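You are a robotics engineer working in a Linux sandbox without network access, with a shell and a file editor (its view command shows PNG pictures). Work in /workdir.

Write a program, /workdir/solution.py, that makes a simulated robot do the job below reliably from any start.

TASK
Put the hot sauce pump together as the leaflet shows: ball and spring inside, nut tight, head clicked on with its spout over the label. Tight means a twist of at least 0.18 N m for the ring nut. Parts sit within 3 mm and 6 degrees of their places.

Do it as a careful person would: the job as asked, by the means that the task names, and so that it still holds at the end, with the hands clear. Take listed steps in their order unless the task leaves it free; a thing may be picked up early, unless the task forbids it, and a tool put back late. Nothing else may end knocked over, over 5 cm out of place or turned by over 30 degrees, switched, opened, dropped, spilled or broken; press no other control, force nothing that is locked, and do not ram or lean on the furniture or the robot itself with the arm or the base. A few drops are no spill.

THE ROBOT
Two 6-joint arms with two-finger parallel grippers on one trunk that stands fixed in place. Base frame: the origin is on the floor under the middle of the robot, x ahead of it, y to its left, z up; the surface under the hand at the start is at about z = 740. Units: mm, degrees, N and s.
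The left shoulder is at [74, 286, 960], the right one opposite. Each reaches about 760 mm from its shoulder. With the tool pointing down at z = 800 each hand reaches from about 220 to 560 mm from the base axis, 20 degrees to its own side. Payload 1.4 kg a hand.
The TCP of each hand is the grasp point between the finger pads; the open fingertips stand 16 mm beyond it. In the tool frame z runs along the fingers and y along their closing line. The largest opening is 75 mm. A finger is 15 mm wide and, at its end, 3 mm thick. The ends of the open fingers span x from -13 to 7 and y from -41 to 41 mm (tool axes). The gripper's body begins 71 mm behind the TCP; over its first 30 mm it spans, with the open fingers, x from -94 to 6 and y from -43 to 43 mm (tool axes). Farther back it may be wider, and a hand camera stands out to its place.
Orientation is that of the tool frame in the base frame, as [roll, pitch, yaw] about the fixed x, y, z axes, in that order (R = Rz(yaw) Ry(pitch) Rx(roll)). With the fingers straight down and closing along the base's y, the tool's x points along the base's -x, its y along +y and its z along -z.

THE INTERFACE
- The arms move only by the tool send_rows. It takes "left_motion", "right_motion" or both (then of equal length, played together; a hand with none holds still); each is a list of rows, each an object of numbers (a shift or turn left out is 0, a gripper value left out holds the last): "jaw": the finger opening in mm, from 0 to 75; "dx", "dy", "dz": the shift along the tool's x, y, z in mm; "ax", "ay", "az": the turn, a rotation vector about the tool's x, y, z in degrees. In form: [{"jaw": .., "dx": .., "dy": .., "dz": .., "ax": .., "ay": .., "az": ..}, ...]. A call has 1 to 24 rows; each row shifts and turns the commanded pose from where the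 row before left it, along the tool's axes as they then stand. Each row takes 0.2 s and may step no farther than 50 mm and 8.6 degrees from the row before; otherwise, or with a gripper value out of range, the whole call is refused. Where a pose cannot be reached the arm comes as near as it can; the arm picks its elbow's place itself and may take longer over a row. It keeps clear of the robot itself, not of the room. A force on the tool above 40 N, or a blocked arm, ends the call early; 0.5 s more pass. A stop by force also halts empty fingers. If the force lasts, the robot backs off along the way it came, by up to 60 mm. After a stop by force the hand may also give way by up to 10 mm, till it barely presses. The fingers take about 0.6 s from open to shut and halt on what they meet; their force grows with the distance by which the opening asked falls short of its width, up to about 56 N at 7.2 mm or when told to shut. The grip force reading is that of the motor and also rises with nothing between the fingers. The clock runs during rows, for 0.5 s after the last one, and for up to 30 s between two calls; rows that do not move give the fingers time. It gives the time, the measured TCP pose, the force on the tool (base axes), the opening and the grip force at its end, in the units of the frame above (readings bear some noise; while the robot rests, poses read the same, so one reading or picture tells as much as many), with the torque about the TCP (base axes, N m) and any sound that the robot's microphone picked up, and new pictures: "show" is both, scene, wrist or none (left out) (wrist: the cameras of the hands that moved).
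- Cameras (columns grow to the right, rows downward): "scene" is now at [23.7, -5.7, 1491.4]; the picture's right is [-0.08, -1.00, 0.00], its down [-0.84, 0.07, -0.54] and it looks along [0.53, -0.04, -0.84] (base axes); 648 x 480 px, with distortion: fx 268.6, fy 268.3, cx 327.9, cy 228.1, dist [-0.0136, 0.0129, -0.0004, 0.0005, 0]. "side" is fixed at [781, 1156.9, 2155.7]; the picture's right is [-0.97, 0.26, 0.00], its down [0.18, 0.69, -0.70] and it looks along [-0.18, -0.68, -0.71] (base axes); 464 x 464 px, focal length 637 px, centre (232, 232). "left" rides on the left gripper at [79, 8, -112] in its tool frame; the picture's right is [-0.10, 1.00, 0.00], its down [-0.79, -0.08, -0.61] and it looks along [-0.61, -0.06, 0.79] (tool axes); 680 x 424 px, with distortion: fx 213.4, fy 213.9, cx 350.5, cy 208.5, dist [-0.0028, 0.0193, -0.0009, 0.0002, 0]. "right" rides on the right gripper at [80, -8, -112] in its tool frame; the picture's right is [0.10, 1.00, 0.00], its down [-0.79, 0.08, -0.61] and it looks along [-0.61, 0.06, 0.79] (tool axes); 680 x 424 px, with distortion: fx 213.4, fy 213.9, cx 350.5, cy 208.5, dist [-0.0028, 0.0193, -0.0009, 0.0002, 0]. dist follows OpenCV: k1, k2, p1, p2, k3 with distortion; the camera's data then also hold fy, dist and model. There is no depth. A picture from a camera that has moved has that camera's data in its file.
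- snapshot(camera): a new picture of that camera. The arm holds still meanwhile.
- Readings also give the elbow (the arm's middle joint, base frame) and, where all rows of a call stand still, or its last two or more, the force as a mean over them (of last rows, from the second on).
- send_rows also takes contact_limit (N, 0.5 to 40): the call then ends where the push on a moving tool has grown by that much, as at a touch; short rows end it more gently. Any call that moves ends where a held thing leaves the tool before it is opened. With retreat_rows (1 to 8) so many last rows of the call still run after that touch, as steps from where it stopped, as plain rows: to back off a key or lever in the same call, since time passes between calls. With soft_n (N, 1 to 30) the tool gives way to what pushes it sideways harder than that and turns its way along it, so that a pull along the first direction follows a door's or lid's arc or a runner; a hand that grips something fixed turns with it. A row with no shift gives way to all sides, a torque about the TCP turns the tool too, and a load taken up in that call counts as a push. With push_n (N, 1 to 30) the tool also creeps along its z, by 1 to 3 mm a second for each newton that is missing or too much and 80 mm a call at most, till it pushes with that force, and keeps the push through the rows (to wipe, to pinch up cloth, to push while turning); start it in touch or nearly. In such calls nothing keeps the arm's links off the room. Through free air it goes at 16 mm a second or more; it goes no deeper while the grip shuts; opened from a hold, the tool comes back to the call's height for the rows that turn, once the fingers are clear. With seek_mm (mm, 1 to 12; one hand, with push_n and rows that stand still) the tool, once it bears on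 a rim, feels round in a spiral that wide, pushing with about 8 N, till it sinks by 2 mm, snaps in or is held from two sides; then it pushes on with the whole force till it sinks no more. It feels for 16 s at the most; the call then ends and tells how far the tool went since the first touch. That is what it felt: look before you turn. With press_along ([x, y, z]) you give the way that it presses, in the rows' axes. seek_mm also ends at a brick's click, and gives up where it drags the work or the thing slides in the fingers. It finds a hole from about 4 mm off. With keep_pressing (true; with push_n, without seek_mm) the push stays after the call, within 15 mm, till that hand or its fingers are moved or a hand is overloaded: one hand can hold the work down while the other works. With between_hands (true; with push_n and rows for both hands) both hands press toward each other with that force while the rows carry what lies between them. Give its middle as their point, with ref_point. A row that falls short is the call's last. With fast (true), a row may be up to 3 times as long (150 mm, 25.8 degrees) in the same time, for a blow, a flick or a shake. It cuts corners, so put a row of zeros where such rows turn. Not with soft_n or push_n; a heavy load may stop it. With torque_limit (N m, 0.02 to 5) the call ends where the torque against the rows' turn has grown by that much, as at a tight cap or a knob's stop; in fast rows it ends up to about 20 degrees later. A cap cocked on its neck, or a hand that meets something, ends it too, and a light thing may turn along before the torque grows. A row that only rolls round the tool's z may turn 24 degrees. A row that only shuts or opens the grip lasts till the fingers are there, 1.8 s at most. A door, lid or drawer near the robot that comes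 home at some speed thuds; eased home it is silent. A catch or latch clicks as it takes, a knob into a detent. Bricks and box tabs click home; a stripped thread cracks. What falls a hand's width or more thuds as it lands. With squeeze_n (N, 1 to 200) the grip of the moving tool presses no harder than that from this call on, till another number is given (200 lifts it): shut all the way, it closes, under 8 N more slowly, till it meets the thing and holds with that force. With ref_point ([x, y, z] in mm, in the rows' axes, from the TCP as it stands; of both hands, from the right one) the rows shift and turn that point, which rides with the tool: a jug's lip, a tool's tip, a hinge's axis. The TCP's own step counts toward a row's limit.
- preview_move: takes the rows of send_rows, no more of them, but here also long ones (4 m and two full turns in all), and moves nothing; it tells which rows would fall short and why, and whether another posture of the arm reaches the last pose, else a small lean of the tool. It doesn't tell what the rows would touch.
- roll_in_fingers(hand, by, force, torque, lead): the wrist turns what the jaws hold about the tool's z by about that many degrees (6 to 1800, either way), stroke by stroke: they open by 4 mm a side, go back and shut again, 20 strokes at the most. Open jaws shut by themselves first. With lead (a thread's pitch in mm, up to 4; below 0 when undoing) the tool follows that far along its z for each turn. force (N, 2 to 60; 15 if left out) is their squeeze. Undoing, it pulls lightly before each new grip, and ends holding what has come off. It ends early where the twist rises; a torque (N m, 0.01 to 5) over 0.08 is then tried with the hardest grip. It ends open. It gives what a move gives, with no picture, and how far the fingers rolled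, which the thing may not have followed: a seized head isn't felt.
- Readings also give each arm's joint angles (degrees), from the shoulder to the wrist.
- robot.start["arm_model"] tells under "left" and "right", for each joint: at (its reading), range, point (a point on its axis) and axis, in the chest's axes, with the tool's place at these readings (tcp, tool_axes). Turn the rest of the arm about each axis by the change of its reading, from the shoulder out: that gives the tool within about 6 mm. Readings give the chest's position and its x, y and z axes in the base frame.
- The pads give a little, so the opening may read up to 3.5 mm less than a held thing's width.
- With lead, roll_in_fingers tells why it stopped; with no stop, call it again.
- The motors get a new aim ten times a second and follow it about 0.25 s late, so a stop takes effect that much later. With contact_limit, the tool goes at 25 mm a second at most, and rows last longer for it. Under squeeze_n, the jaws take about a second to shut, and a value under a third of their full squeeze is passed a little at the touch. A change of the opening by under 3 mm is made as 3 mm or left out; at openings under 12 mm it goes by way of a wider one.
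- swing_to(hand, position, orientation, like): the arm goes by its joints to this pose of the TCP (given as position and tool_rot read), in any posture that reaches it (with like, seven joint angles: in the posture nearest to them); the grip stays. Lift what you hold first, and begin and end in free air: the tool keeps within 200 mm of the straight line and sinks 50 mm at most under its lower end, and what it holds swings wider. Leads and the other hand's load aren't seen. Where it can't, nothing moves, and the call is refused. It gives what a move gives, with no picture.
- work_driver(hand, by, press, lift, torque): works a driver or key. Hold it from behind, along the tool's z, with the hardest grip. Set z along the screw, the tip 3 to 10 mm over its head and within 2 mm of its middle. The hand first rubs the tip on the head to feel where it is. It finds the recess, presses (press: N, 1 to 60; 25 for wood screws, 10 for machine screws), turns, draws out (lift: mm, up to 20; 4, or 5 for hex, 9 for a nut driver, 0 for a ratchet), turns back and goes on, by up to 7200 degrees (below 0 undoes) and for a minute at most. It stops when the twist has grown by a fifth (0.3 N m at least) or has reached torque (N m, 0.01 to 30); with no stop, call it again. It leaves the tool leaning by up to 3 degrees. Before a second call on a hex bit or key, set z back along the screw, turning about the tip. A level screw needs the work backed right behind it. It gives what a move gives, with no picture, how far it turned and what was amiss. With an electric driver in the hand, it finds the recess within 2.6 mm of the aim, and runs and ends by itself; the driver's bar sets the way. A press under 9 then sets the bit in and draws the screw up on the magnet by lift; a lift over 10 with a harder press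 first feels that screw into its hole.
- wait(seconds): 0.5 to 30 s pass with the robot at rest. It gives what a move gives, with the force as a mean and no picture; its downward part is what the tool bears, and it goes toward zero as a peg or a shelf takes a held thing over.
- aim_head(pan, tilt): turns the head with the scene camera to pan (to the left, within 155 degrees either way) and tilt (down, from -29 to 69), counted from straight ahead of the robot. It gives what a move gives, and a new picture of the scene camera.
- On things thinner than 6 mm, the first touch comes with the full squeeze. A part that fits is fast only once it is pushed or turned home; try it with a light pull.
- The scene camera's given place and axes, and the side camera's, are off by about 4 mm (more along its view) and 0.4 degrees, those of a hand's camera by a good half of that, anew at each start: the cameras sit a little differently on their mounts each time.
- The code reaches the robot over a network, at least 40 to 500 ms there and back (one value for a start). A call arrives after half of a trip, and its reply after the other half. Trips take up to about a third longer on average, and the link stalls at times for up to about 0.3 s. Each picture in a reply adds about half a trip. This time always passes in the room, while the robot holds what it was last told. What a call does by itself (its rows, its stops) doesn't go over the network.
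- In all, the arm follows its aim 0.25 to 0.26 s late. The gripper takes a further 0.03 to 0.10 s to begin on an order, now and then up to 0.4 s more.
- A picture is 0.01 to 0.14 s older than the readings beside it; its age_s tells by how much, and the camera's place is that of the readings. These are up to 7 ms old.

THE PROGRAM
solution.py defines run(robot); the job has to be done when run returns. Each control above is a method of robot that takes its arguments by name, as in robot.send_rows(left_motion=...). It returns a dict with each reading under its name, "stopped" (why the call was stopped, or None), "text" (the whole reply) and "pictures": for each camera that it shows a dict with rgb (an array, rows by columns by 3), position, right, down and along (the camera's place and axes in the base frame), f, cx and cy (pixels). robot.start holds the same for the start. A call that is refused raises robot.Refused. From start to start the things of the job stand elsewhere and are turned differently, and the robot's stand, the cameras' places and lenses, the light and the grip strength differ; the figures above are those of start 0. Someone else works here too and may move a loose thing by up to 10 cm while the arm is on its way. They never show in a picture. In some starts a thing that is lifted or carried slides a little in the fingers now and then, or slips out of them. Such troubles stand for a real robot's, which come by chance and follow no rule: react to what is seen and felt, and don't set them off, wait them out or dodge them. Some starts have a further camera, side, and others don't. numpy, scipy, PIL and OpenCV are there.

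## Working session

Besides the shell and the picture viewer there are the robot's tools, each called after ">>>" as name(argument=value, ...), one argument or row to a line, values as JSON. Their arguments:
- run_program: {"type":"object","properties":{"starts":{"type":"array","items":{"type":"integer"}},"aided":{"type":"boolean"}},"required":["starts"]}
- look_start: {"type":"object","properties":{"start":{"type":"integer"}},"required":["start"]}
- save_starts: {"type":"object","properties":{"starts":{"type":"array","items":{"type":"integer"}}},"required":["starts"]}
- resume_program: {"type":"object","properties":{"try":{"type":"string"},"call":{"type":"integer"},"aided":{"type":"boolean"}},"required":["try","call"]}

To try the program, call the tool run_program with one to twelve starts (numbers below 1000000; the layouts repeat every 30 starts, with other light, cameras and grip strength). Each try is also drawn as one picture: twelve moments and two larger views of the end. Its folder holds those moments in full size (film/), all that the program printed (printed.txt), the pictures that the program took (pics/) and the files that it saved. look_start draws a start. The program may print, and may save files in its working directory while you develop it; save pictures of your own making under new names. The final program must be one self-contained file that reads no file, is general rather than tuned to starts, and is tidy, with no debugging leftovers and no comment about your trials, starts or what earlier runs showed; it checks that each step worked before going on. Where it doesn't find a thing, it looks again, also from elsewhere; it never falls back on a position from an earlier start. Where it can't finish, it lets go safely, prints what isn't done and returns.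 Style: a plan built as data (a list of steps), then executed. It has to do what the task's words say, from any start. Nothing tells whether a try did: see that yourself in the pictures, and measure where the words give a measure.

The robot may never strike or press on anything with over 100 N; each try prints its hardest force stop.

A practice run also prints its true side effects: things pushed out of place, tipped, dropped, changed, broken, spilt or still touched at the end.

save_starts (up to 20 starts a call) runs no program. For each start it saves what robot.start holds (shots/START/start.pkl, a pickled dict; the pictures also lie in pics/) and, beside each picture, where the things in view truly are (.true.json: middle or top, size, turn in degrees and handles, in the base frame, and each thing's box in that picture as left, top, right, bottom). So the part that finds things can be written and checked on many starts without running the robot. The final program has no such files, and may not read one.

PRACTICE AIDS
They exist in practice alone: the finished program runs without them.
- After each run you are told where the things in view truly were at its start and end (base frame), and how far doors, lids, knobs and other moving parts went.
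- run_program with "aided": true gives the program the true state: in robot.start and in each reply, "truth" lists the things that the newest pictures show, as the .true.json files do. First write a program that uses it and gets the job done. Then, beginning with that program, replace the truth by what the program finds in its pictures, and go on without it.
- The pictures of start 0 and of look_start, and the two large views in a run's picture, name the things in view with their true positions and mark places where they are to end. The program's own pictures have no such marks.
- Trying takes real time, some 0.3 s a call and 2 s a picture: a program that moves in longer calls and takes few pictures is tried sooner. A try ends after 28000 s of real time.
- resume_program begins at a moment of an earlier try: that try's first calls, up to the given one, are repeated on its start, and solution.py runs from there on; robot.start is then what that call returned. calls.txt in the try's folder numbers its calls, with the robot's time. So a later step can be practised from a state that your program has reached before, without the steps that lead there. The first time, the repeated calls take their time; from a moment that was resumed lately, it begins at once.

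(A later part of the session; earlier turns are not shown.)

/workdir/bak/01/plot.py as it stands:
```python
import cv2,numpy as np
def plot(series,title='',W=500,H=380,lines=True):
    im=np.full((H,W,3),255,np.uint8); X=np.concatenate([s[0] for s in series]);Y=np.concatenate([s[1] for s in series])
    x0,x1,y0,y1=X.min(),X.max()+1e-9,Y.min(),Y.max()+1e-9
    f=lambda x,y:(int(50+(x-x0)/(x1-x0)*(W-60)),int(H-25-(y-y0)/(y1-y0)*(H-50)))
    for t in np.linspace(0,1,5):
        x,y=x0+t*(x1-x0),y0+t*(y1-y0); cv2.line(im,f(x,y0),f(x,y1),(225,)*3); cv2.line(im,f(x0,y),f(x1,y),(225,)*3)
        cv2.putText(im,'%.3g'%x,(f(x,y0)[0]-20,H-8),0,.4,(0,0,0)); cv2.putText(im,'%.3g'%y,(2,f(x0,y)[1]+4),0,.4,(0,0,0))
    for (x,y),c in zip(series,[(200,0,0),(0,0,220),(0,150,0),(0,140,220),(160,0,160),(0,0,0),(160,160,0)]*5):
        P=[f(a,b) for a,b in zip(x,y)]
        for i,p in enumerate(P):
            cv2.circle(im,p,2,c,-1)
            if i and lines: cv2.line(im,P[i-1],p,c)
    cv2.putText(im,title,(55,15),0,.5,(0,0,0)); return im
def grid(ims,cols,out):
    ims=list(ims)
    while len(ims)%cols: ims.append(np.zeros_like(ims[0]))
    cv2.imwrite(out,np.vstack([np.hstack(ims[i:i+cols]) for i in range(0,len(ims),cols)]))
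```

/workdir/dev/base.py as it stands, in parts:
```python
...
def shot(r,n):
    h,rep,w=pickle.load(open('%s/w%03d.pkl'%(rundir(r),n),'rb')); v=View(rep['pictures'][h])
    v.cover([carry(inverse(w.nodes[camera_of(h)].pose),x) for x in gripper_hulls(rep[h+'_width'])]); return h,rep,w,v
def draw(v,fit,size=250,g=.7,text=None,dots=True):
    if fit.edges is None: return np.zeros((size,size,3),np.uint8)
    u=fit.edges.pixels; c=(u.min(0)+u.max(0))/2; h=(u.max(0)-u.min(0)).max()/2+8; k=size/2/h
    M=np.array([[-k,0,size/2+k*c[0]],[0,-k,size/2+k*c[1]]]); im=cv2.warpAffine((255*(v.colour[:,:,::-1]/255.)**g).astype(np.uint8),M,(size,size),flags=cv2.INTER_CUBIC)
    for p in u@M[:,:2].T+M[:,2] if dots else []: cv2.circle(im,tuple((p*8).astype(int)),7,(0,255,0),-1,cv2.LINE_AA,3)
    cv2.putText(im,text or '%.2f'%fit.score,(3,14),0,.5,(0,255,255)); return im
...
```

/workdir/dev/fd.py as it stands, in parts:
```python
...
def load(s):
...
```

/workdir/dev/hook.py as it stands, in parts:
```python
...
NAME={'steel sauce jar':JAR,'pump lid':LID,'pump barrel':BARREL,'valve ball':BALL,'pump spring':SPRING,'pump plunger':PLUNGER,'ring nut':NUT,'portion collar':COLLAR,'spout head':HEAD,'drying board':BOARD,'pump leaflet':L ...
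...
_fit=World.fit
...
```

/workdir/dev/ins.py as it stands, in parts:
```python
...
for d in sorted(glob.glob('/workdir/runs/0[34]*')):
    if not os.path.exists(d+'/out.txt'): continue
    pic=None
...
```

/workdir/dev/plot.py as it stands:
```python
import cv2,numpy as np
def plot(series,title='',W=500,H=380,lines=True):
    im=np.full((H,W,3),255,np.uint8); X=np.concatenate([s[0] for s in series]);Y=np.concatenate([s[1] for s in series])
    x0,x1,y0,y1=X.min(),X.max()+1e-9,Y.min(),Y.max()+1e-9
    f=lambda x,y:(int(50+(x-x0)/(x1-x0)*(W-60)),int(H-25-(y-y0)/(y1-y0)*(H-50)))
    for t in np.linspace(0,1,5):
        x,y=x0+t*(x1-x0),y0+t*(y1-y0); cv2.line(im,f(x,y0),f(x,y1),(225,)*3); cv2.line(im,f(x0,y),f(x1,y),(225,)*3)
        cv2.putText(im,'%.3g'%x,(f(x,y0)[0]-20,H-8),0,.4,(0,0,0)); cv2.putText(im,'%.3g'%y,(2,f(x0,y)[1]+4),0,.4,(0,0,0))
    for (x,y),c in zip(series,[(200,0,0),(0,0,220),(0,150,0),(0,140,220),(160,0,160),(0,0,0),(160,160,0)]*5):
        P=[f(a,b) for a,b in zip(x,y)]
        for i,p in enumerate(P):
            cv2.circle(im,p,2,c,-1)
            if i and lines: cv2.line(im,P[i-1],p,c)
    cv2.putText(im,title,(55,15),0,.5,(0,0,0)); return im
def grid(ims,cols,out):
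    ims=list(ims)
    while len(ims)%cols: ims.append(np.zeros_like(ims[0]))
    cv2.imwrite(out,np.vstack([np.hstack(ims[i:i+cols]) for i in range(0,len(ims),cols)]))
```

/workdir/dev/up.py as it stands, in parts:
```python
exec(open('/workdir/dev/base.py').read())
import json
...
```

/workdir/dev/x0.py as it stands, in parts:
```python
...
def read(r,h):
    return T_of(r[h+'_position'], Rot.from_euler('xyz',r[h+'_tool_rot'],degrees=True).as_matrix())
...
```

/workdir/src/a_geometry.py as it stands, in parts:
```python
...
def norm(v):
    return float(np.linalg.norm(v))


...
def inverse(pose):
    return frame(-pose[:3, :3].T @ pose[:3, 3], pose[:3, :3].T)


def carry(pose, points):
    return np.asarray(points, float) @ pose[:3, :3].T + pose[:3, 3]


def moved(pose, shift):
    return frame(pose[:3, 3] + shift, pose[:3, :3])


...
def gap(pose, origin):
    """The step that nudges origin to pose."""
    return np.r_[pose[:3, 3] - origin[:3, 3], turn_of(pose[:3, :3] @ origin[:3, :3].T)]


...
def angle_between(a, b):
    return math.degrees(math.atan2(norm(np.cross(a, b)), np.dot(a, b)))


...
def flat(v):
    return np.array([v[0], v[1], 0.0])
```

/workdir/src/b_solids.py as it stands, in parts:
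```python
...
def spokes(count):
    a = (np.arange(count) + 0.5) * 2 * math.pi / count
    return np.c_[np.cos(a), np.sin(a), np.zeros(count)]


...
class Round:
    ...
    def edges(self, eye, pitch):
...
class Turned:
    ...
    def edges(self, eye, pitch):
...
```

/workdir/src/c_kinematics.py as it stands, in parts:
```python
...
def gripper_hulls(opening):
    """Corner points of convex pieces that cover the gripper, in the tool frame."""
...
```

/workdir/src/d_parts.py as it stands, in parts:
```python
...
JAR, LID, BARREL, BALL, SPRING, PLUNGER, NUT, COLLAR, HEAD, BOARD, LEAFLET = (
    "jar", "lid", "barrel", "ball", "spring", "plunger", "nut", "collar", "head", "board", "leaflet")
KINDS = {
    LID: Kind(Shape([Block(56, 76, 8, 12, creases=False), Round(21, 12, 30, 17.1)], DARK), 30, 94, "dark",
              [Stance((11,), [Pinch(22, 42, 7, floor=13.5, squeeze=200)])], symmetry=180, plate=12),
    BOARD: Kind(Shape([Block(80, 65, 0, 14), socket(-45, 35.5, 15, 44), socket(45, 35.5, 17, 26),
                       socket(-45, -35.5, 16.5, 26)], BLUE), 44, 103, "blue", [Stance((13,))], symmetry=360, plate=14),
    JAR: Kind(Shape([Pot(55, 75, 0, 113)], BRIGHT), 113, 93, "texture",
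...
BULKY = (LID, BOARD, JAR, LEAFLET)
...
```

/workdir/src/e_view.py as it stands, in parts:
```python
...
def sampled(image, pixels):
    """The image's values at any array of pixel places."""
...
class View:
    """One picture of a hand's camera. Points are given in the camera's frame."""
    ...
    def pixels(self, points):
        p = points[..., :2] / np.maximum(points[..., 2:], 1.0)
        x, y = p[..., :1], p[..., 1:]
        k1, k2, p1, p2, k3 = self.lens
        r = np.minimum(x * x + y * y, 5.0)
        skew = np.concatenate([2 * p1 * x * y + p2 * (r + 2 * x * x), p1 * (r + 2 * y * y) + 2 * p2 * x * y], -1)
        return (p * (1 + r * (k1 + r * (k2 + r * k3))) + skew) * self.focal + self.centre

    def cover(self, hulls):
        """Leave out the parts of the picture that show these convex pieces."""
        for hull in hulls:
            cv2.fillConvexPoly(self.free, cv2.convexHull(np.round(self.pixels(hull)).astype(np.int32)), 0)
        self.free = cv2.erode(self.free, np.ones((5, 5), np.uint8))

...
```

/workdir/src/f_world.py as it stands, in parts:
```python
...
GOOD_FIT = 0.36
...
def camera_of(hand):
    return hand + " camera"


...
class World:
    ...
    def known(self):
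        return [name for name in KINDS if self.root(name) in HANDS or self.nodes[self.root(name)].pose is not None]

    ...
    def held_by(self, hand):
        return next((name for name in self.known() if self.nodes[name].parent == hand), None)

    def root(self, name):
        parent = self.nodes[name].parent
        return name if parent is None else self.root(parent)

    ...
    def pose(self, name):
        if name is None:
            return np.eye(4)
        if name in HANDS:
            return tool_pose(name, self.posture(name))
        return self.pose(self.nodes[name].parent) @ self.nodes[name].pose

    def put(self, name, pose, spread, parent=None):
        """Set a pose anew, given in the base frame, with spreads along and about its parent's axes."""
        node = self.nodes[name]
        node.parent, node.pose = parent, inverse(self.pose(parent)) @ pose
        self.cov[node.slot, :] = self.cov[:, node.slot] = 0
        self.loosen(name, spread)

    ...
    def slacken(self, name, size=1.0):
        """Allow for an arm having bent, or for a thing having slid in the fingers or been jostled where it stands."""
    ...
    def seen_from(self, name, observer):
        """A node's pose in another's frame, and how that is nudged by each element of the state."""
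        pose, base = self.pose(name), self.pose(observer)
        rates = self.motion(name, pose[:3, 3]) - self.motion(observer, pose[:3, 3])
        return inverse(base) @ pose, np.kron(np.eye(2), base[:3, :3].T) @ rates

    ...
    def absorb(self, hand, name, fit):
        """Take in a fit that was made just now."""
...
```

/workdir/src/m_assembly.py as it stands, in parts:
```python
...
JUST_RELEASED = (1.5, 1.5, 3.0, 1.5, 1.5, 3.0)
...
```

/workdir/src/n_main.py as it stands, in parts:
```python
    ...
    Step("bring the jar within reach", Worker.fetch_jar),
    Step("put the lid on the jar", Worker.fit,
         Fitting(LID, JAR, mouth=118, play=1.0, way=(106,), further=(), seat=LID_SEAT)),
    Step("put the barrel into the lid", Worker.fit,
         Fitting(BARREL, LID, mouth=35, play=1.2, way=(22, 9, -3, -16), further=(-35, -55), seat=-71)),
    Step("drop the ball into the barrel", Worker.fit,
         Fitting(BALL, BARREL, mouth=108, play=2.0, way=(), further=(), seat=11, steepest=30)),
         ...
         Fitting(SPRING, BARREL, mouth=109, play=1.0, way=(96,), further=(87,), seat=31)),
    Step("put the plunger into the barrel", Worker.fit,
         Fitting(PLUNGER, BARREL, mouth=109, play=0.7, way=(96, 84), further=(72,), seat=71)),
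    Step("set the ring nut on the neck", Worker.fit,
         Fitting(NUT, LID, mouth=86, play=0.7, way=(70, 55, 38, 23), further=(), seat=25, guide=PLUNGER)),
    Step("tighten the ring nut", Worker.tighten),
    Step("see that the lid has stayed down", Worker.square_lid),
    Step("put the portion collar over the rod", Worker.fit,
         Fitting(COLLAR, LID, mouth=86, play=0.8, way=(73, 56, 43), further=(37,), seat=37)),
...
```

```bash
cd /workdir && python -c "
import pickle
print([r for r in pickle.load(open('/tmp/R.pkl','rb')) if (not r[0] and r[1]>15 and r[3]>.26) or (r[0] and r[3]<.42)])"
cat > /tmp/a.py <<'P'
exec(open('/workdir/dev/base.py').read())
from multiprocessing import Pool
CASES={BARREL:(('lid on the jar','barrel into'),('barrel into','ball into'),-71,104),NUT:(('plunger into','ring nut on'),('ring nut on',),25,20),COLLAR:(('stayed down','collar over'),('collar over',),37,14)}
def job(d):
    try: L=open(d+'/out.txt').read().splitlines()
    except Exception: return []
    out=[]; step=''
    for i,l in enumerate(L):
        if l.startswith('====='): step=l
        if not l.startswith('    pic'): continue
        for name,(a,b,seat,top) in CASES.items():
            if not any(k in step for k in a+b): continue
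            n=int(l.split()[1])
            try: h,rep,w=pickle.load(open('%s/w%03d.pkl'%(d,n),'rb'))
            except Exception: continue
            if LID not in w.known() or w.root(LID)!=LID or w.pose(LID)[2,3]<830: continue
            inside=w.nodes[name].parent==LID
            if w.held_by(h) and norm(flat(w.pose(w.held_by(h))[:3,3]-w.pose(LID)[:3,3]))<30: continue
            if name==NUT and w.nodes[PLUNGER].parent!=BARREL: continue
            eye=carry(inverse(w.pose(LID)),w.pose(camera_of(h))[:3,3])-(seat+top)*Z
            if norm(eye)>330: continue
            v=View(rep['pictures'][h]); v.cover([carry(inverse(w.nodes[camera_of(h)].pose),x) for x in gripper_hulls(rep[h+'_width'])])
            f=_fit(w,v,h,LID)
            if f.score<GOOD_FIT: continue
            w.absorb(h,LID,f)
            w.put(name,moved(w.pose(LID),seat*Z),JUST_RELEASED,LID)
            f=_fit(w,v,h,name)
            if f.edges is None or f.edges.share<.2: continue
            ring=sampled(v.colour,v.pixels(carry(w.seen_from(name,camera_of(h))[0],{BARREL:17.5,NUT:17.5,COLLAR:10.2}[name]*spokes(24)+top*Z)))
            plate=sampled(v.colour,v.pixels(carry(w.seen_from(LID,camera_of(h))[0],45*spokes(24)+12*Z)))
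            c=np.median(ring,0); p=np.median(plate,0)
            out.append((name,inside,round(angle_between(eye,Z)),round(norm(eye)),round(f.score,2),round(float(c.mean()/p.mean()),2),round(float(c[0]/c[1]),2),d[5:],n))
    return out
with Pool(2) as p: R=sum(p.map(job,sorted(glob.glob('runs/04[3-9]_start*')+glob.glob('runs/05[18]_start*'))),[])
pickle.dump(R,open('/tmp/R2.pkl','wb'))
for name in CASES:
  for ins in (True,False):
    for lo,hi in ((0,22),(22,45),(45,90)):
        s=np.array([r[4:7] for r in R if r[0]==name and r[1]==ins and lo<=r[2]<hi])
        if len(s): print(name,ins,lo,hi,len(s),*np.percentile(s,[0,5,50,95,100],axis=0).T)
P
time python /tmp/a.py
```

```text
[(False, 49, 177, 0.33, 63, False, '043_start113', 75), (False, 37, 178, 0.59, 67, False, '044_start125', 87), (False, 41, 160, 0.52, 71, False, '044_start125', 88), (False, 46, 143, 0.6, 80, False, '044_start125', 89), (False, 45, 144, 0.44, 54, False, '044_start125', 90), (False, 83, 229, 0.28, 50, False, '044_start135', 80), (False, 94, 217, 0.4, 24, False, '044_start135', 82), (False, 88, 272, 0.34, 20, False, '044_start138', 100), (False, 55, 159, 0.28, 56, True, '044_start145', 83), (False, 17, 176, 0.3, 40, False, '048_start154', 65), (True, 44, 190, 0.41, 64, False, '048_start161', 107), (True, 42, 164, 0.35, 47, False, '048_start161', 120), (False, 86, 302, 0.27, 25, False, '048_start162', 105), (False, 37, 195, 0.61, 63, False, '049_start170', 125), (False, 42, 177, 0.64, 66, False, '049_start170', 126), (False, 46, 156, 0.57, 74, False, '049_start170', 127), (True, 57, 218, 0.37, 53, False, '049_start176', 144), (True, 42, 160, 0.37, 72, False, '049_start176', 146), (True, 67, 272, 0.41, 33, False, '049_start176', 154), (True, 59, 209, 0.36, 56, False, '049_start176', 163), (True, 8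, 159, 0.0, 20, False, '058_start4016', 150)]
barrel True 0 22 47 [0.64 0.8  0.89 0.92 0.92] [2.19 2.86 3.39 3.73 4.04] [0.98 1.   1.06 1.1  1.19]
barrel True 22 45 82 [0.71 0.74 0.78 0.86 0.87] [2.79 3.15 3.59 4.08 4.4 ] [1.   1.   1.07 1.12 1.19]
barrel True 45 90 35 [0.63 0.69 0.74 0.8  0.85] [1.96 2.72 3.3  4.33 4.59] [1.   1.   1.06 1.13 1.2 ]
barrel False 0 22 1 [0.39 0.39 0.39 0.39 0.39] [0.9 0.9 0.9 0.9 0.9] [1.12 1.12 1.12 1.12 1.12]
barrel False 22 45 42 [0.18 0.25 0.36 0.48 0.54] [0.69 0.72 0.85 1.59 2.66] [0.99 1.03 1.09 1.17 1.22]
barrel False 45 90 57 [0.21 0.25 0.41 0.54 0.87] [0.   0.41 1.1  1.99 5.55] [nan nan nan nan nan]
nut True 0 22 4 [0.09 0.1  0.23 0.33 0.33] [0.97 0.97 0.98 0.99 0.99] [1.07 1.07 1.09 1.11 1.11]
nut True 22 45 22 [0.23 0.24 0.29 0.36 0.39] [0.76 0.81 0.9  0.97 0.97] [0.97 1.02 1.11 1.19 1.26]
nut True 45 90 16 [0.27 0.29 0.38 0.44 0.44] [0.86 0.87 0.89 0.97 1.06] [1.05 1.06 1.1  1.15 1.16]
nut False 0 22 5 [0.21 0.21 0.26 0.3  0.3 ] [1.6  1.65 1.92 2.78 2.9 ] [1.   1.01 1.06 1.11 1.11]
nut False 22 45 76 [0.   0.1  0.21 0.3  0.33] [0.83 0.99 1.18 1.73 2.11] [0.99 1.02 1.09 1.17 1.25]
nut False 45 90 17 [0.09 0.18 0.37 0.58 0.65] [0.9  0.92 1.17 1.32 1.34] [1.03 1.06 1.09 1.13 1.15]
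collar True 0 22 1 [0.85 0.85 0.85 0.85 0.85] [1.28 1.28 1.28 1.28 1.28] [2.08 2.08 2.08 2.08 2.08]
collar True 22 45 28 [0.63 0.67 0.83 0.89 0.9 ] [0.77 0.92 1.1  1.24 1.37] [1.96 2.45 2.94 3.49 3.6 ]
collar True 45 90 11 [0.61 0.64 0.7  0.75 0.77] [0.97 0.98 1.04 1.18 1.18] [2.19 2.34 2.73 3.02 3.11]
collar False 0 22 1 [0.23 0.23 0.23 0.23 0.23] [0.69 0.69 0.69 0.69 0.69] [1.11 1.11 1.11 1.11 1.11]
collar False 22 45 90 [0.08 0.12 0.2  0.25 0.31] [0.62 0.67 0.75 0.85 1.62] [1.01 1.06 1.1  1.15 1.25]
collar False 45 90 23 [0.12 0.12 0.19 0.29 0.3 ] [0.   0.85 0.99 1.23 1.46] [nan nan nan nan nan]/tmp/a.py:32: RuntimeWarning: invalid value encountered in scalar divide
  out.append((name,inside,round(angle_between(eye,Z)),round(norm(eye)),round(f.score,2),round(float(c.mean()/p.mean()),2),round(float(c[0]/c[1]),2),d[5:],n))
/tmp/a.py:32: RuntimeWarning: invalid value encountered in scalar divide
  out.append((name,inside,round(angle_between(eye,Z)),round(norm(eye)),round(f.score,2),round(float(c.mean()/p.mean()),2),round(float(c[0]/c[1]),2),d[5:],n))

real	1m41.256s
user	2m49.897s
sys	0m4.868s
```

```bash
cd /workdir && cat > /tmp/a.py <<'P'
exec(open('/workdir/dev/base.py').read())
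R=pickle.load(open('/tmp/R2.pkl','rb')); out={True:[],False:[]}
for r in R:
    if r[0]!=NUT: continue
    h,rep,w,v=shot(r[-2].replace('_start',':'),r[-1]); f=_fit(w,v,h,LID); w.absorb(h,LID,f); L=w.seen_from(LID,camera_of(h))[0]
    def br(rad,z):
        p=carry(L,rad*spokes(24)+z*Z); return sampled(v.colour,v.pixels(p)).mean(1)
    a,b=br(17.3,33),br(45,12)
    out[r[1]].append((round(float(np.median(a)/np.median(b)),2),r[2],r[-2],r[-1]))
print(sorted(out[True])[-6:]); print(sorted(out[False])[:8])
ims=[]
for r,n in (('044:125',87),('044:125',89),('049:170',126),('044:135',82),('043:113',75)):
    h,rep,w,v=shot(r,n); w.put(PLUNGER,moved(w.pose(BARREL),71*Z),JUST_RELEASED,BARREL); ims.append(draw(v,_fit(w,v,h,PLUNGER),300))
cv2.imwrite('v/a.png',np.hstack(ims))
print([r for r in R if r[0]==BARREL and not r[1] and r[4]>.5])
P
python /tmp/a.py
```

```text
[(0.94, 39, '048_start162', 137), (0.95, 39, '046_start152', 130), (0.99, 7, '049_start176', 137), (1.0, 6, '058_start4016', 150), (1.04, 17, '046_start160', 124), (1.05, 16, '051_start2020', 135)]
[(0.48, 66, '049_start176', 141), (0.51, 57, '049_start176', 163), (0.52, 57, '049_start176', 145), (0.59, 55, '049_start176', 144), (0.74, 49, '049_start176', 143), (0.78, 47, '049_start176', 147), (0.86, 63, '049_start176', 154), (0.93, 39, '049_start176', 146)]
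[('barrel', False, 81, 314, 0.54, 1.41, 1.34, '043_start113', 42), ('barrel', False, 90, 204, 0.98, 1.77, 1.06, '044_start138', 75), ('barrel', False, 86, 232, 0.6, 2.35, 1.37, '046_start150', 63), ('barrel', False, 88, 231, 0.87, 5.55, 1.13, '046_start150', 64), ('barrel', False, 81, 250, 0.51, 1.21, 1.39, '046_start150', 65), ('barrel', False, 40, 298, 0.52, 1.03, 1.07, '046_start160', 63), ('barrel', False, 75, 321, 0.54, 1.39, 1.11, '049_start170', 75), ('barrel', False, 41, 300, 0.54, 1.01, 1.09, '051_start2020', 72), ('barrel', False, 79, 280, 0.54, 1.76, 0.94, '058_start4001', 68)]
```

View /workdir/v/a.png

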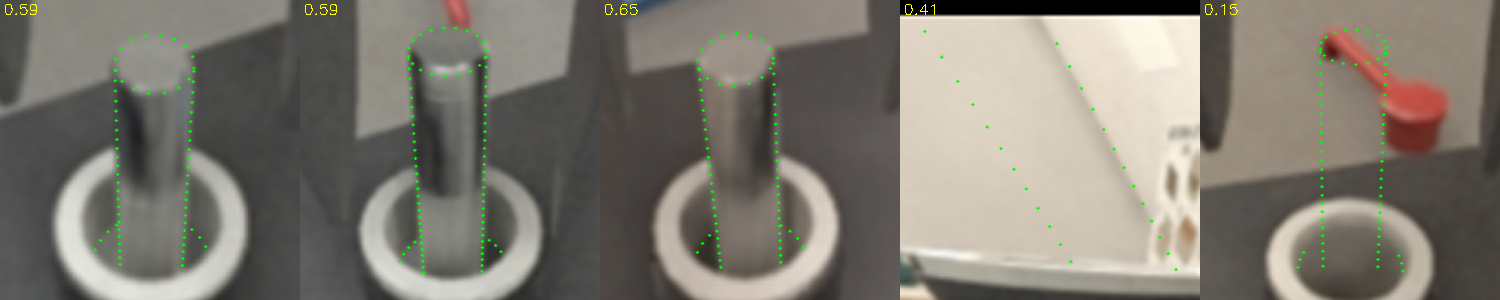

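```bash
cd /workdir && cat > /tmp/a.py <<'P'
exec(open('/workdir/dev/base.py').read())
from multiprocessing import Pool
R=pickle.load(open('/tmp/R2.pkl','rb')); o=[]
for r in R:
    if r[0]!=NUT or r[1] or '049_start176' in r[-2]: continue
    h,rep,w,v=shot(r[-2].replace('_start',':'),r[-1]); f=_fit(w,v,h,LID); w.absorb(h,LID,f); L=w.seen_from(LID,camera_of(h))[0]
    br=lambda rad,z:np.median(sampled(v.colour,v.pixels(carry(L,rad*spokes(24)+z*Z))).mean(1))
    o.append((round(float(br(17.3,33)/br(45,12)),2),r[2]))
print(sorted(o)[:8])
def sup(f): return 0 if f.edges is None else f.score*len(np.unique(np.round(f.edges.pixels/2.5),axis=0))
def job(d):
    out=[]
    for p in sorted(glob.glob(d+'/w*.pkl')):
        try: h,rep,w=pickle.load(open(p,'rb'))
        except Exception: continue
        name=w.held_by(h)
        if not name or name in BULKY or name==BALL or rep[h+'_width']<5: continue
        v=View(rep['pictures'][h]); v.cover([carry(inverse(w.nodes[camera_of(h)].pose),x) for x in gripper_hulls(rep[h+'_width'])])
        exp=w.seen_from(name,camera_of(h))[0]
        f=_fit(w,v,h,name)
        if f.edges is None or f.edges.share<.2 or not (f.score<.68 or f.surprise>3.5): continue
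        w.slacken(name,1.); s=_fit(w,v,h,name); turned=norm(gap(s.pose,exp)[3:])
        if s.score>max(f.score+(.08 if f.surprise<3.5 else -.02),np.interp(turned,(3,12),(.48,.62))):
            tr={NAME.get(t['name']):t for t in rep.get('truth',[])}
            a=angle_between(w.pose(name)[:3,2],Z); b=angle_between((w.pose(camera_of(h))@s.pose)[:3,2],Z)
            out.append('%s %s %s %.2f->%.2f sup %.0f->%.0f (%.2f) turned %.0f tilt %.0f->%.0f true %s offaxis %.0f'%(name,d[5:],p[-7:-4],f.score,s.score,sup(f),sup(s),sup(s)/(sup(f)+.01),turned,a,b,tr.get(name,{}).get('tilt'),angle_between(inverse(exp)[:3,3]-KINDS[name].height/2*Z,Z)))
    return out
with Pool(2) as p: R=sum(p.map(job,sorted(glob.glob('runs/04[3-9]_start*')+glob.glob('runs/05[18]_start*'))),[])
print(len(R)); print('\n'.join(sorted(R)))
P
time python /tmp/a.py
```

```text
[(1.94, 90), (2.27, 22), (2.45, 43), (2.58, 51), (2.59, 8), (2.59, 51), (2.62, 44), (2.7, 42)]
55
barrel 043_start115 048 0.79->0.78 sup 133->133 (1.00) turned 2 tilt 0->1 true 1 offaxis 41
barrel 044_start126 044 0.76->0.76 sup 127->129 (1.02) turned 2 tilt 0->1 true 1 offaxis 41
barrel 044_start135 055 0.68->0.67 sup 103->102 (0.99) turned 1 tilt 0->1 true 1 offaxis 41
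barrel 044_start145 060 0.50->0.50 sup 79->81 (1.02) turned 2 tilt 1->2 true 2 offaxis 64
barrel 046_start150 070 0.00->0.71 sup 0->120 (11998.58) turned 4 tilt 0->3 true 4 offaxis 41
barrel 046_start179 053 0.44->0.52 sup 73->72 (0.99) turned 5 tilt 0->4 true 2 offaxis 67
barrel 049_start170 050 0.00->0.70 sup 0->107 (10742.27) turned 4 tilt 0->3 true 3 offaxis 34
barrel 049_start170 077 0.67->0.68 sup 110->107 (0.98) turned 3 tilt 0->3 true 2 offaxis 40
barrel 051_start2009 040 0.49->0.55 sup 73->101 (1.37) turned 1 tilt 0->1 true 2 offaxis 63
barrel 051_start2009 043 0.59->0.59 sup 106->106 (1.00) turned 2 tilt 1->1 true 1 offaxis 64
barrel 051_start2009 105 0.75->0.74 sup 124->122 (0.99) turned 1 tilt 0->1 true 0 offaxis 42
barrel 051_start2020 071 0.75->0.75 sup 117->115 (0.98) turned 2 tilt 1->2 true 1 offaxis 33
barrel 051_start2025 074 0.76->0.76 sup 124->125 (1.00) turned 1 tilt 0->0 true 0 offaxis 41
barrel 058_start4016 060 0.63->0.64 sup 108->112 (1.04) turned 4 tilt 1->5 true 6 offaxis 41
barrel 058_start4024 041 0.76->0.75 sup 142->141 (0.99) turned 2 tilt 1->2 true 1 offaxis 58
collar 051_start2025 181 0.40->0.75 sup 17->33 (1.96) turned 3 tilt 1->3 true 3 offaxis 43
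head 043_start136 161 0.46->0.62 sup 27->38 (1.41) turned 4 tilt 1->4 true 6 offaxis 29
head 043_start147 147 0.73->0.72 sup 87->87 (0.99) turned 6 tilt 0->5 true 2 offaxis 21
head 044_start133 171 0.69->0.75 sup 81->84 (1.04) turned 6 tilt 0->6 true 1 offaxis 25
head 048_start153 180 0.67->0.68 sup 65->64 (0.99) turned 8 tilt 0->8 true 1 offaxis 24
head 048_start153 181 0.54->0.63 sup 54->66 (1.21) turned 11 tilt 0->11 true 8 offaxis 17
head 048_start154 139 0.00->0.66 sup 0->52 (5162.33) turned 17 tilt 0->16 true 1 offaxis 33
head 048_start154 141 0.00->0.68 sup 0->53 (5273.18) turned 5 tilt 0->2 true 2 offaxis 17
head 048_start159 222 0.68->0.72 sup 78->82 (1.05) turned 13 tilt 1->12 true 2 offaxis 23
head 048_start159 223 0.67->0.70 sup 76->80 (1.06) turned 7 tilt 0->8 true 10 offaxis 12
head 049_start169 161 0.84->0.85 sup 57->57 (1.00) turned 5 tilt 1->3 true 1 offaxis 69
head 049_start170 189 0.78->0.79 sup 59->61 (1.03) turned 5 tilt 1->2 true 1 offaxis 73
head 058_start4006 231 0.32->0.81 sup 17->37 (2.20) turned 3 tilt 4->1 true 3 offaxis 17
head 058_start4006 288 0.36->0.85 sup 17->36 (2.05) turned 3 tilt 3->1 true 2 offaxis 17
head 058_start4006 294 0.80->0.81 sup 98->98 (1.00) turned 6 tilt 0->3 true 0 offaxis 33
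head 058_start4024 153 0.00->0.86 sup 0->77 (7702.34) turned 4 tilt 1->2 true 0 offaxis 33
nut 044_start126 101 0.69->0.69 sup 78->81 (1.03) turned 8 tilt 0->8 true 8 offaxis 44
nut 044_start133 106 0.15->0.66 sup 17->85 (5.10) turned 1 tilt 0->1 true 1 offaxis 44
nut 044_start133 113 0.00->0.64 sup 0->80 (8049.33) turned 10 tilt 1->9 true 9 offaxis 41
plunger 043_start113 088 0.57->0.74 sup 19->31 (1.64) turned 9 tilt 0->10 true 1 offaxis 38
plunger 043_start114 102 0.55->0.64 sup 22->28 (1.29) turned 3 tilt 0->3 true 1 offaxis 28
plunger 043_start147 090 0.56->0.67 sup 18->31 (1.74) turned 10 tilt 0->11 true 1 offaxis 39
plunger 044_start125 091 0.32->0.67 sup 22->39 (1.74) turned 9 tilt 3->7 true 1 offaxis 39
plunger 044_start138 124 0.43->0.60 sup 18->33 (1.83) turned 6 tilt 0->6 true 2 offaxis 37
plunger 044_start138 125 0.00->0.68 sup 0->37 (3744.15) turned 7 tilt 1->7 true 6 offaxis 33
plunger 046_start152 105 0.49->0.61 sup 17->31 (1.87) turned 6 tilt 0->6 true 0 offaxis 38
plunger 046_start152 106 0.60->0.70 sup 19->30 (1.57) turned 11 tilt 1->11 true 4 offaxis 34
plunger 048_start161 106 0.43->0.53 sup 16->18 (1.08) turned 4 tilt 0->4 true 1 offaxis 46
plunger 048_start162 114 0.57->0.66 sup 18->27 (1.54) turned 20 tilt 0->20 true 2 offaxis 48
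plunger 049_start170 115 0.59->0.61 sup 21->23 (1.08) turned 4 tilt 1->3 true 1 offaxis 13
plunger 049_start170 121 0.60->0.74 sup 10->21 (2.10) turned 1 tilt 0->1 true 3 offaxis 14
plunger 049_start170 122 0.67->0.75 sup 10->9 (0.89) turned 4 tilt 0->2 true 2 offaxis 14
plunger 051_start2015 100 0.51->0.68 sup 16->31 (1.89) turned 13 tilt 0->13 true 1 offaxis 38
plunger 051_start2025 118 0.76->0.80 sup 34->38 (1.11) turned 4 tilt 0->4 true 1 offaxis 30
plunger 051_start2025 119 0.66->0.66 sup 39->39 (1.00) turned 3 tilt 0->3 true 3 offaxis 29
plunger 051_start2025 128 0.53->0.58 sup 23->31 (1.35) turned 8 tilt 0->8 true 0 offaxis 30
plunger 051_start2025 129 0.52->0.71 sup 12->16 (1.32) turned 3 tilt 4->1 true 0 offaxis 26
spring 058_start4006 040 0.25->0.63 sup 14->32 (2.32) turned 7 tilt 0->7 true 1 offaxis 84
spring 058_start4013 079 0.35->0.79 sup 7->24 (3.23) turned 4 tilt 0->3 true 0 offaxis 14
spring 058_start4013 080 0.35->0.68 sup 7->20 (2.76) turned 5 tilt 0->4 true 0 offaxis 14
real	3m36.002s
user	4m56.037s
sys	0m10.738s
```

```bash
cd /workdir && cat > /tmp/a.py <<'P'
exec(open('/workdir/dev/base.py').read())
ims=[]
def draw2(v,f,c,h,size=260):
    k=size/2/h; M=np.array([[-k,0,size/2+k*c[0]],[0,-k,size/2+k*c[1]]]); im=cv2.warpAffine((255*(v.colour[:,:,::-1]/255.)**.8).astype(np.uint8),M,(size,size),flags=cv2.INTER_CUBIC)
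    if f is not None:
        for p in f.edges.pixels@M[:,:2].T+M[:,2]: cv2.circle(im,tuple((p*8).astype(int)),7,(0,255,0),-1,cv2.LINE_AA,3)
        cv2.putText(im,'%.2f %d'%(f.score,len(f.edges.pixels)),(3,14),0,.5,(0,255,255))
    return im
for r,n in (('043:113',88),('043:147',90),('046:152',105),('048:162',114),('051:2015',100),('051:2025',128),('044:138',124),('044:125',91)):
    h,rep,w,v=shot(r,n); f=_fit(w,v,h,PLUNGER); e=w.seen_from(PLUNGER,camera_of(h))[0]; w.slacken(PLUNGER); s=_fit(w,v,h,PLUNGER); print(r,n,gap(f.pose,e),gap(s.pose,e))
    u=np.r_[f.edges.pixels,s.edges.pixels]; c=(u.min(0)+u.max(0))/2; hh=np.ptp(u,axis=0).max()/2+10
    ims+=[draw2(v,x,c,hh) for x in (None,f,s)]
cv2.imwrite('v/a.png',np.vstack([np.hstack(ims[i:i+6]) for i in range(0,len(ims),6)]))
P
python /tmp/a.py; for x in 043_start113:88 043_start147:90 048_start162:114 051_start2015:100; do grep -B3 -A9 "pic ${x#*:} " runs/${x%:*}/out.txt | sed -E 's/([0-9]\.[0-9][0-9])[0-9]+/\1/g' | cut -c1-130; echo; done
```

```text
043:113 88 [-0.58  0.12 -1.11 -0.22 -0.65 -0.76] [  0.6   13.2  -14.24  -9.28   0.46   1.67]
043:147 90 [-0.2   0.11 -1.51  0.2  -0.51 -0.6 ] [  0.79  13.23 -12.26 -10.32   0.29   1.73]
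046:152 105 [ 0.14 -0.29  0.09 -0.24  0.17  0.2 ] [  0.08   6.66 -11.31  -5.8    0.74   0.55]
048:162 114 [ 0.22  0.22 -1.03 -0.55  0.11  0.17] [ -0.38 -13.18 -11.15  19.84  -2.68   1.  ]
051:2015 100 [-0.14 -0.2  -0.22  0.   -0.17 -0.2 ] [ -0.28  15.86 -13.11 -13.48  -0.45   0.28]
051:2025 128 [-1.02  1.49 -0.6  -2.05 -1.63 -1.16] [ -1.92   6.27 -10.98  -6.93  -4.89  -0.6 ]
044:138 124 [-0.02 -0.3  -0.68 -0.1  -0.03 -0.03] [-0.25  6.99 -9.59 -6.15 -0.62 -0.55]
044:125 91 [-1.63  2.82  2.19  4.4   0.51  0.25] [-3.11 14.73  0.17 -9.02  0.17 -2.77]
    pic 87 r lid 0.71 board 0.64 barrel 0.76 plunger 0.56
  [175 547s] brought 84 [ 0.39 -0.07 -0.11 -0.02 -0.01 -0.05]
      shifted plunger 0.56->0.74 [  0.94  13.47 -11.56 -11.52   0.96   1.75]
    pic 88 r lid 0.71 board 0.61 barrel 0.77 plunger 0.74
  [176 551s] brought 72 [ 3.08  4.58 11.66  8.16 -5.38 -0.57]
    pic 89 r lid 0.70 board 0.62 barrel 0.83 plunger 0.56
  [179 558s] confirm plunger True 0.55 [ 0.34  0.26 -0.76  0.34  0.05 -0.1 ]
  TRUTH plunger [315, 23] z[845, 926] yaw129.0 tilt0 | jar [316, 23] z[740, 853] yaw-112.0 tilt0 cpu 4
CKPT 6 call 179
===== set the ring nut on the neck
  [179 558s] fit nut right 18.13 10.0
    pic 90 r board 0.64 nut 0.68
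    pic 91 r board 0.61 nut 0.67

  [189 580s] brought 96 [ 0.67  0.75  0.2   0.07 -0.2   0.2 ]
    pic 89 r lid 0.68 board 0.65 barrel 0.74 plunger 0.57
  [190 584s] brought 84 [ 0.37  0.42  0.6   0.15 -0.28  0.06]
    pic 90 r lid 0.69 board 0.64 barrel 0.76 plunger 0.56
  [191 588s] brought 72 [ 0.62  0.39  1.43  0.15 -0.16  0.15]
    pic 91 r lid 0.68 board 0.64 collar 0.51 barrel 0.84 plunger 0.56
  [194 594s] confirm plunger True 0.56 [-0.55  0.11 -1.91 -0.34  1.33 -0.15]
  TRUTH plunger [320, -57] z[845, 926] yaw85.0 tilt0 | jar [321, -56] z[740, 853] yaw49.0 tilt0 cpu 4
CKPT 6 call 194
===== set the ring nut on the neck
  [194 594s] fit nut right 21.64 20.0
    pic 92 r nut 0.71
    pic 93 r nut 0.76

    pic 113 l lid 0.71 barrel 0.77 plunger 0.36
  [230 782s] brought 84 [ 1.07 -0.97 -1.23  0.08 -0.11 -0.08]
      shifted plunger 0.55->0.69 [ -0.24 -13.14 -18.15  25.96  -3.64   1.32]
    pic 114 l lid 0.74 barrel 0.78 plunger 0.69
  [231 786s] brought 72 [-10.62  19.35  -1.49  21.98  12.03  -3.09]
    pic 115 l lid 0.72 barrel 0.78 plunger 0.55
  [234 793s] confirm plunger True 0.54 [-1.61  1.06 -1.04  0.22  0.78 -0.22]
  TRUTH plunger [313, -60] z[845, 926] yaw98.0 tilt0 | jar [314, -60] z[740, 853] yaw-97.0 tilt0 cpu 9
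CKPT 6 call 234
===== set the ring nut on the neck
  [234 793s] relay nut right 43.03 [ 340. -450.] 38.0
    pic 116 r nut 0.71 collar 0.77
    pic 117 r nut 0.68 collar 0.68

  [198 608s] brought 96 [ 0.69 -0.01 -1.35 -0.29 -0.21  0.23]
    pic 99 r lid 0.69 board 0.58 barrel 0.77 plunger 0.50
  [199 612s] brought 84 [ 0.79 -0.02 -0.63 -0.15 -0.02  0.19]
    pic 100 r lid 0.70 board 0.59 barrel 0.78 plunger 0.51
  [200 616s] brought 72 [ 0.72 -0.08 -0.76 -0.18 -0.17  0.23]
    pic 101 r lid 0.68 board 0.59 barrel 0.84 plunger 0.53
  [203 623s] confirm plunger True 0.53 [-0.05 -0.23 -0.82  0.45  0.56  0.07]
  TRUTH plunger [310, -58] z[845, 926] yaw85.0 tilt0 | jar [311, -56] z[740, 853] yaw-116.0 tilt0 cpu 7
CKPT 6 call 203
===== set the ring nut on the neck
  [203 623s] fit nut right 16.49 9.99
    pic 102 r board 0.58 nut 0.63
    pic 103 r board 0.57 nut 0.60
```

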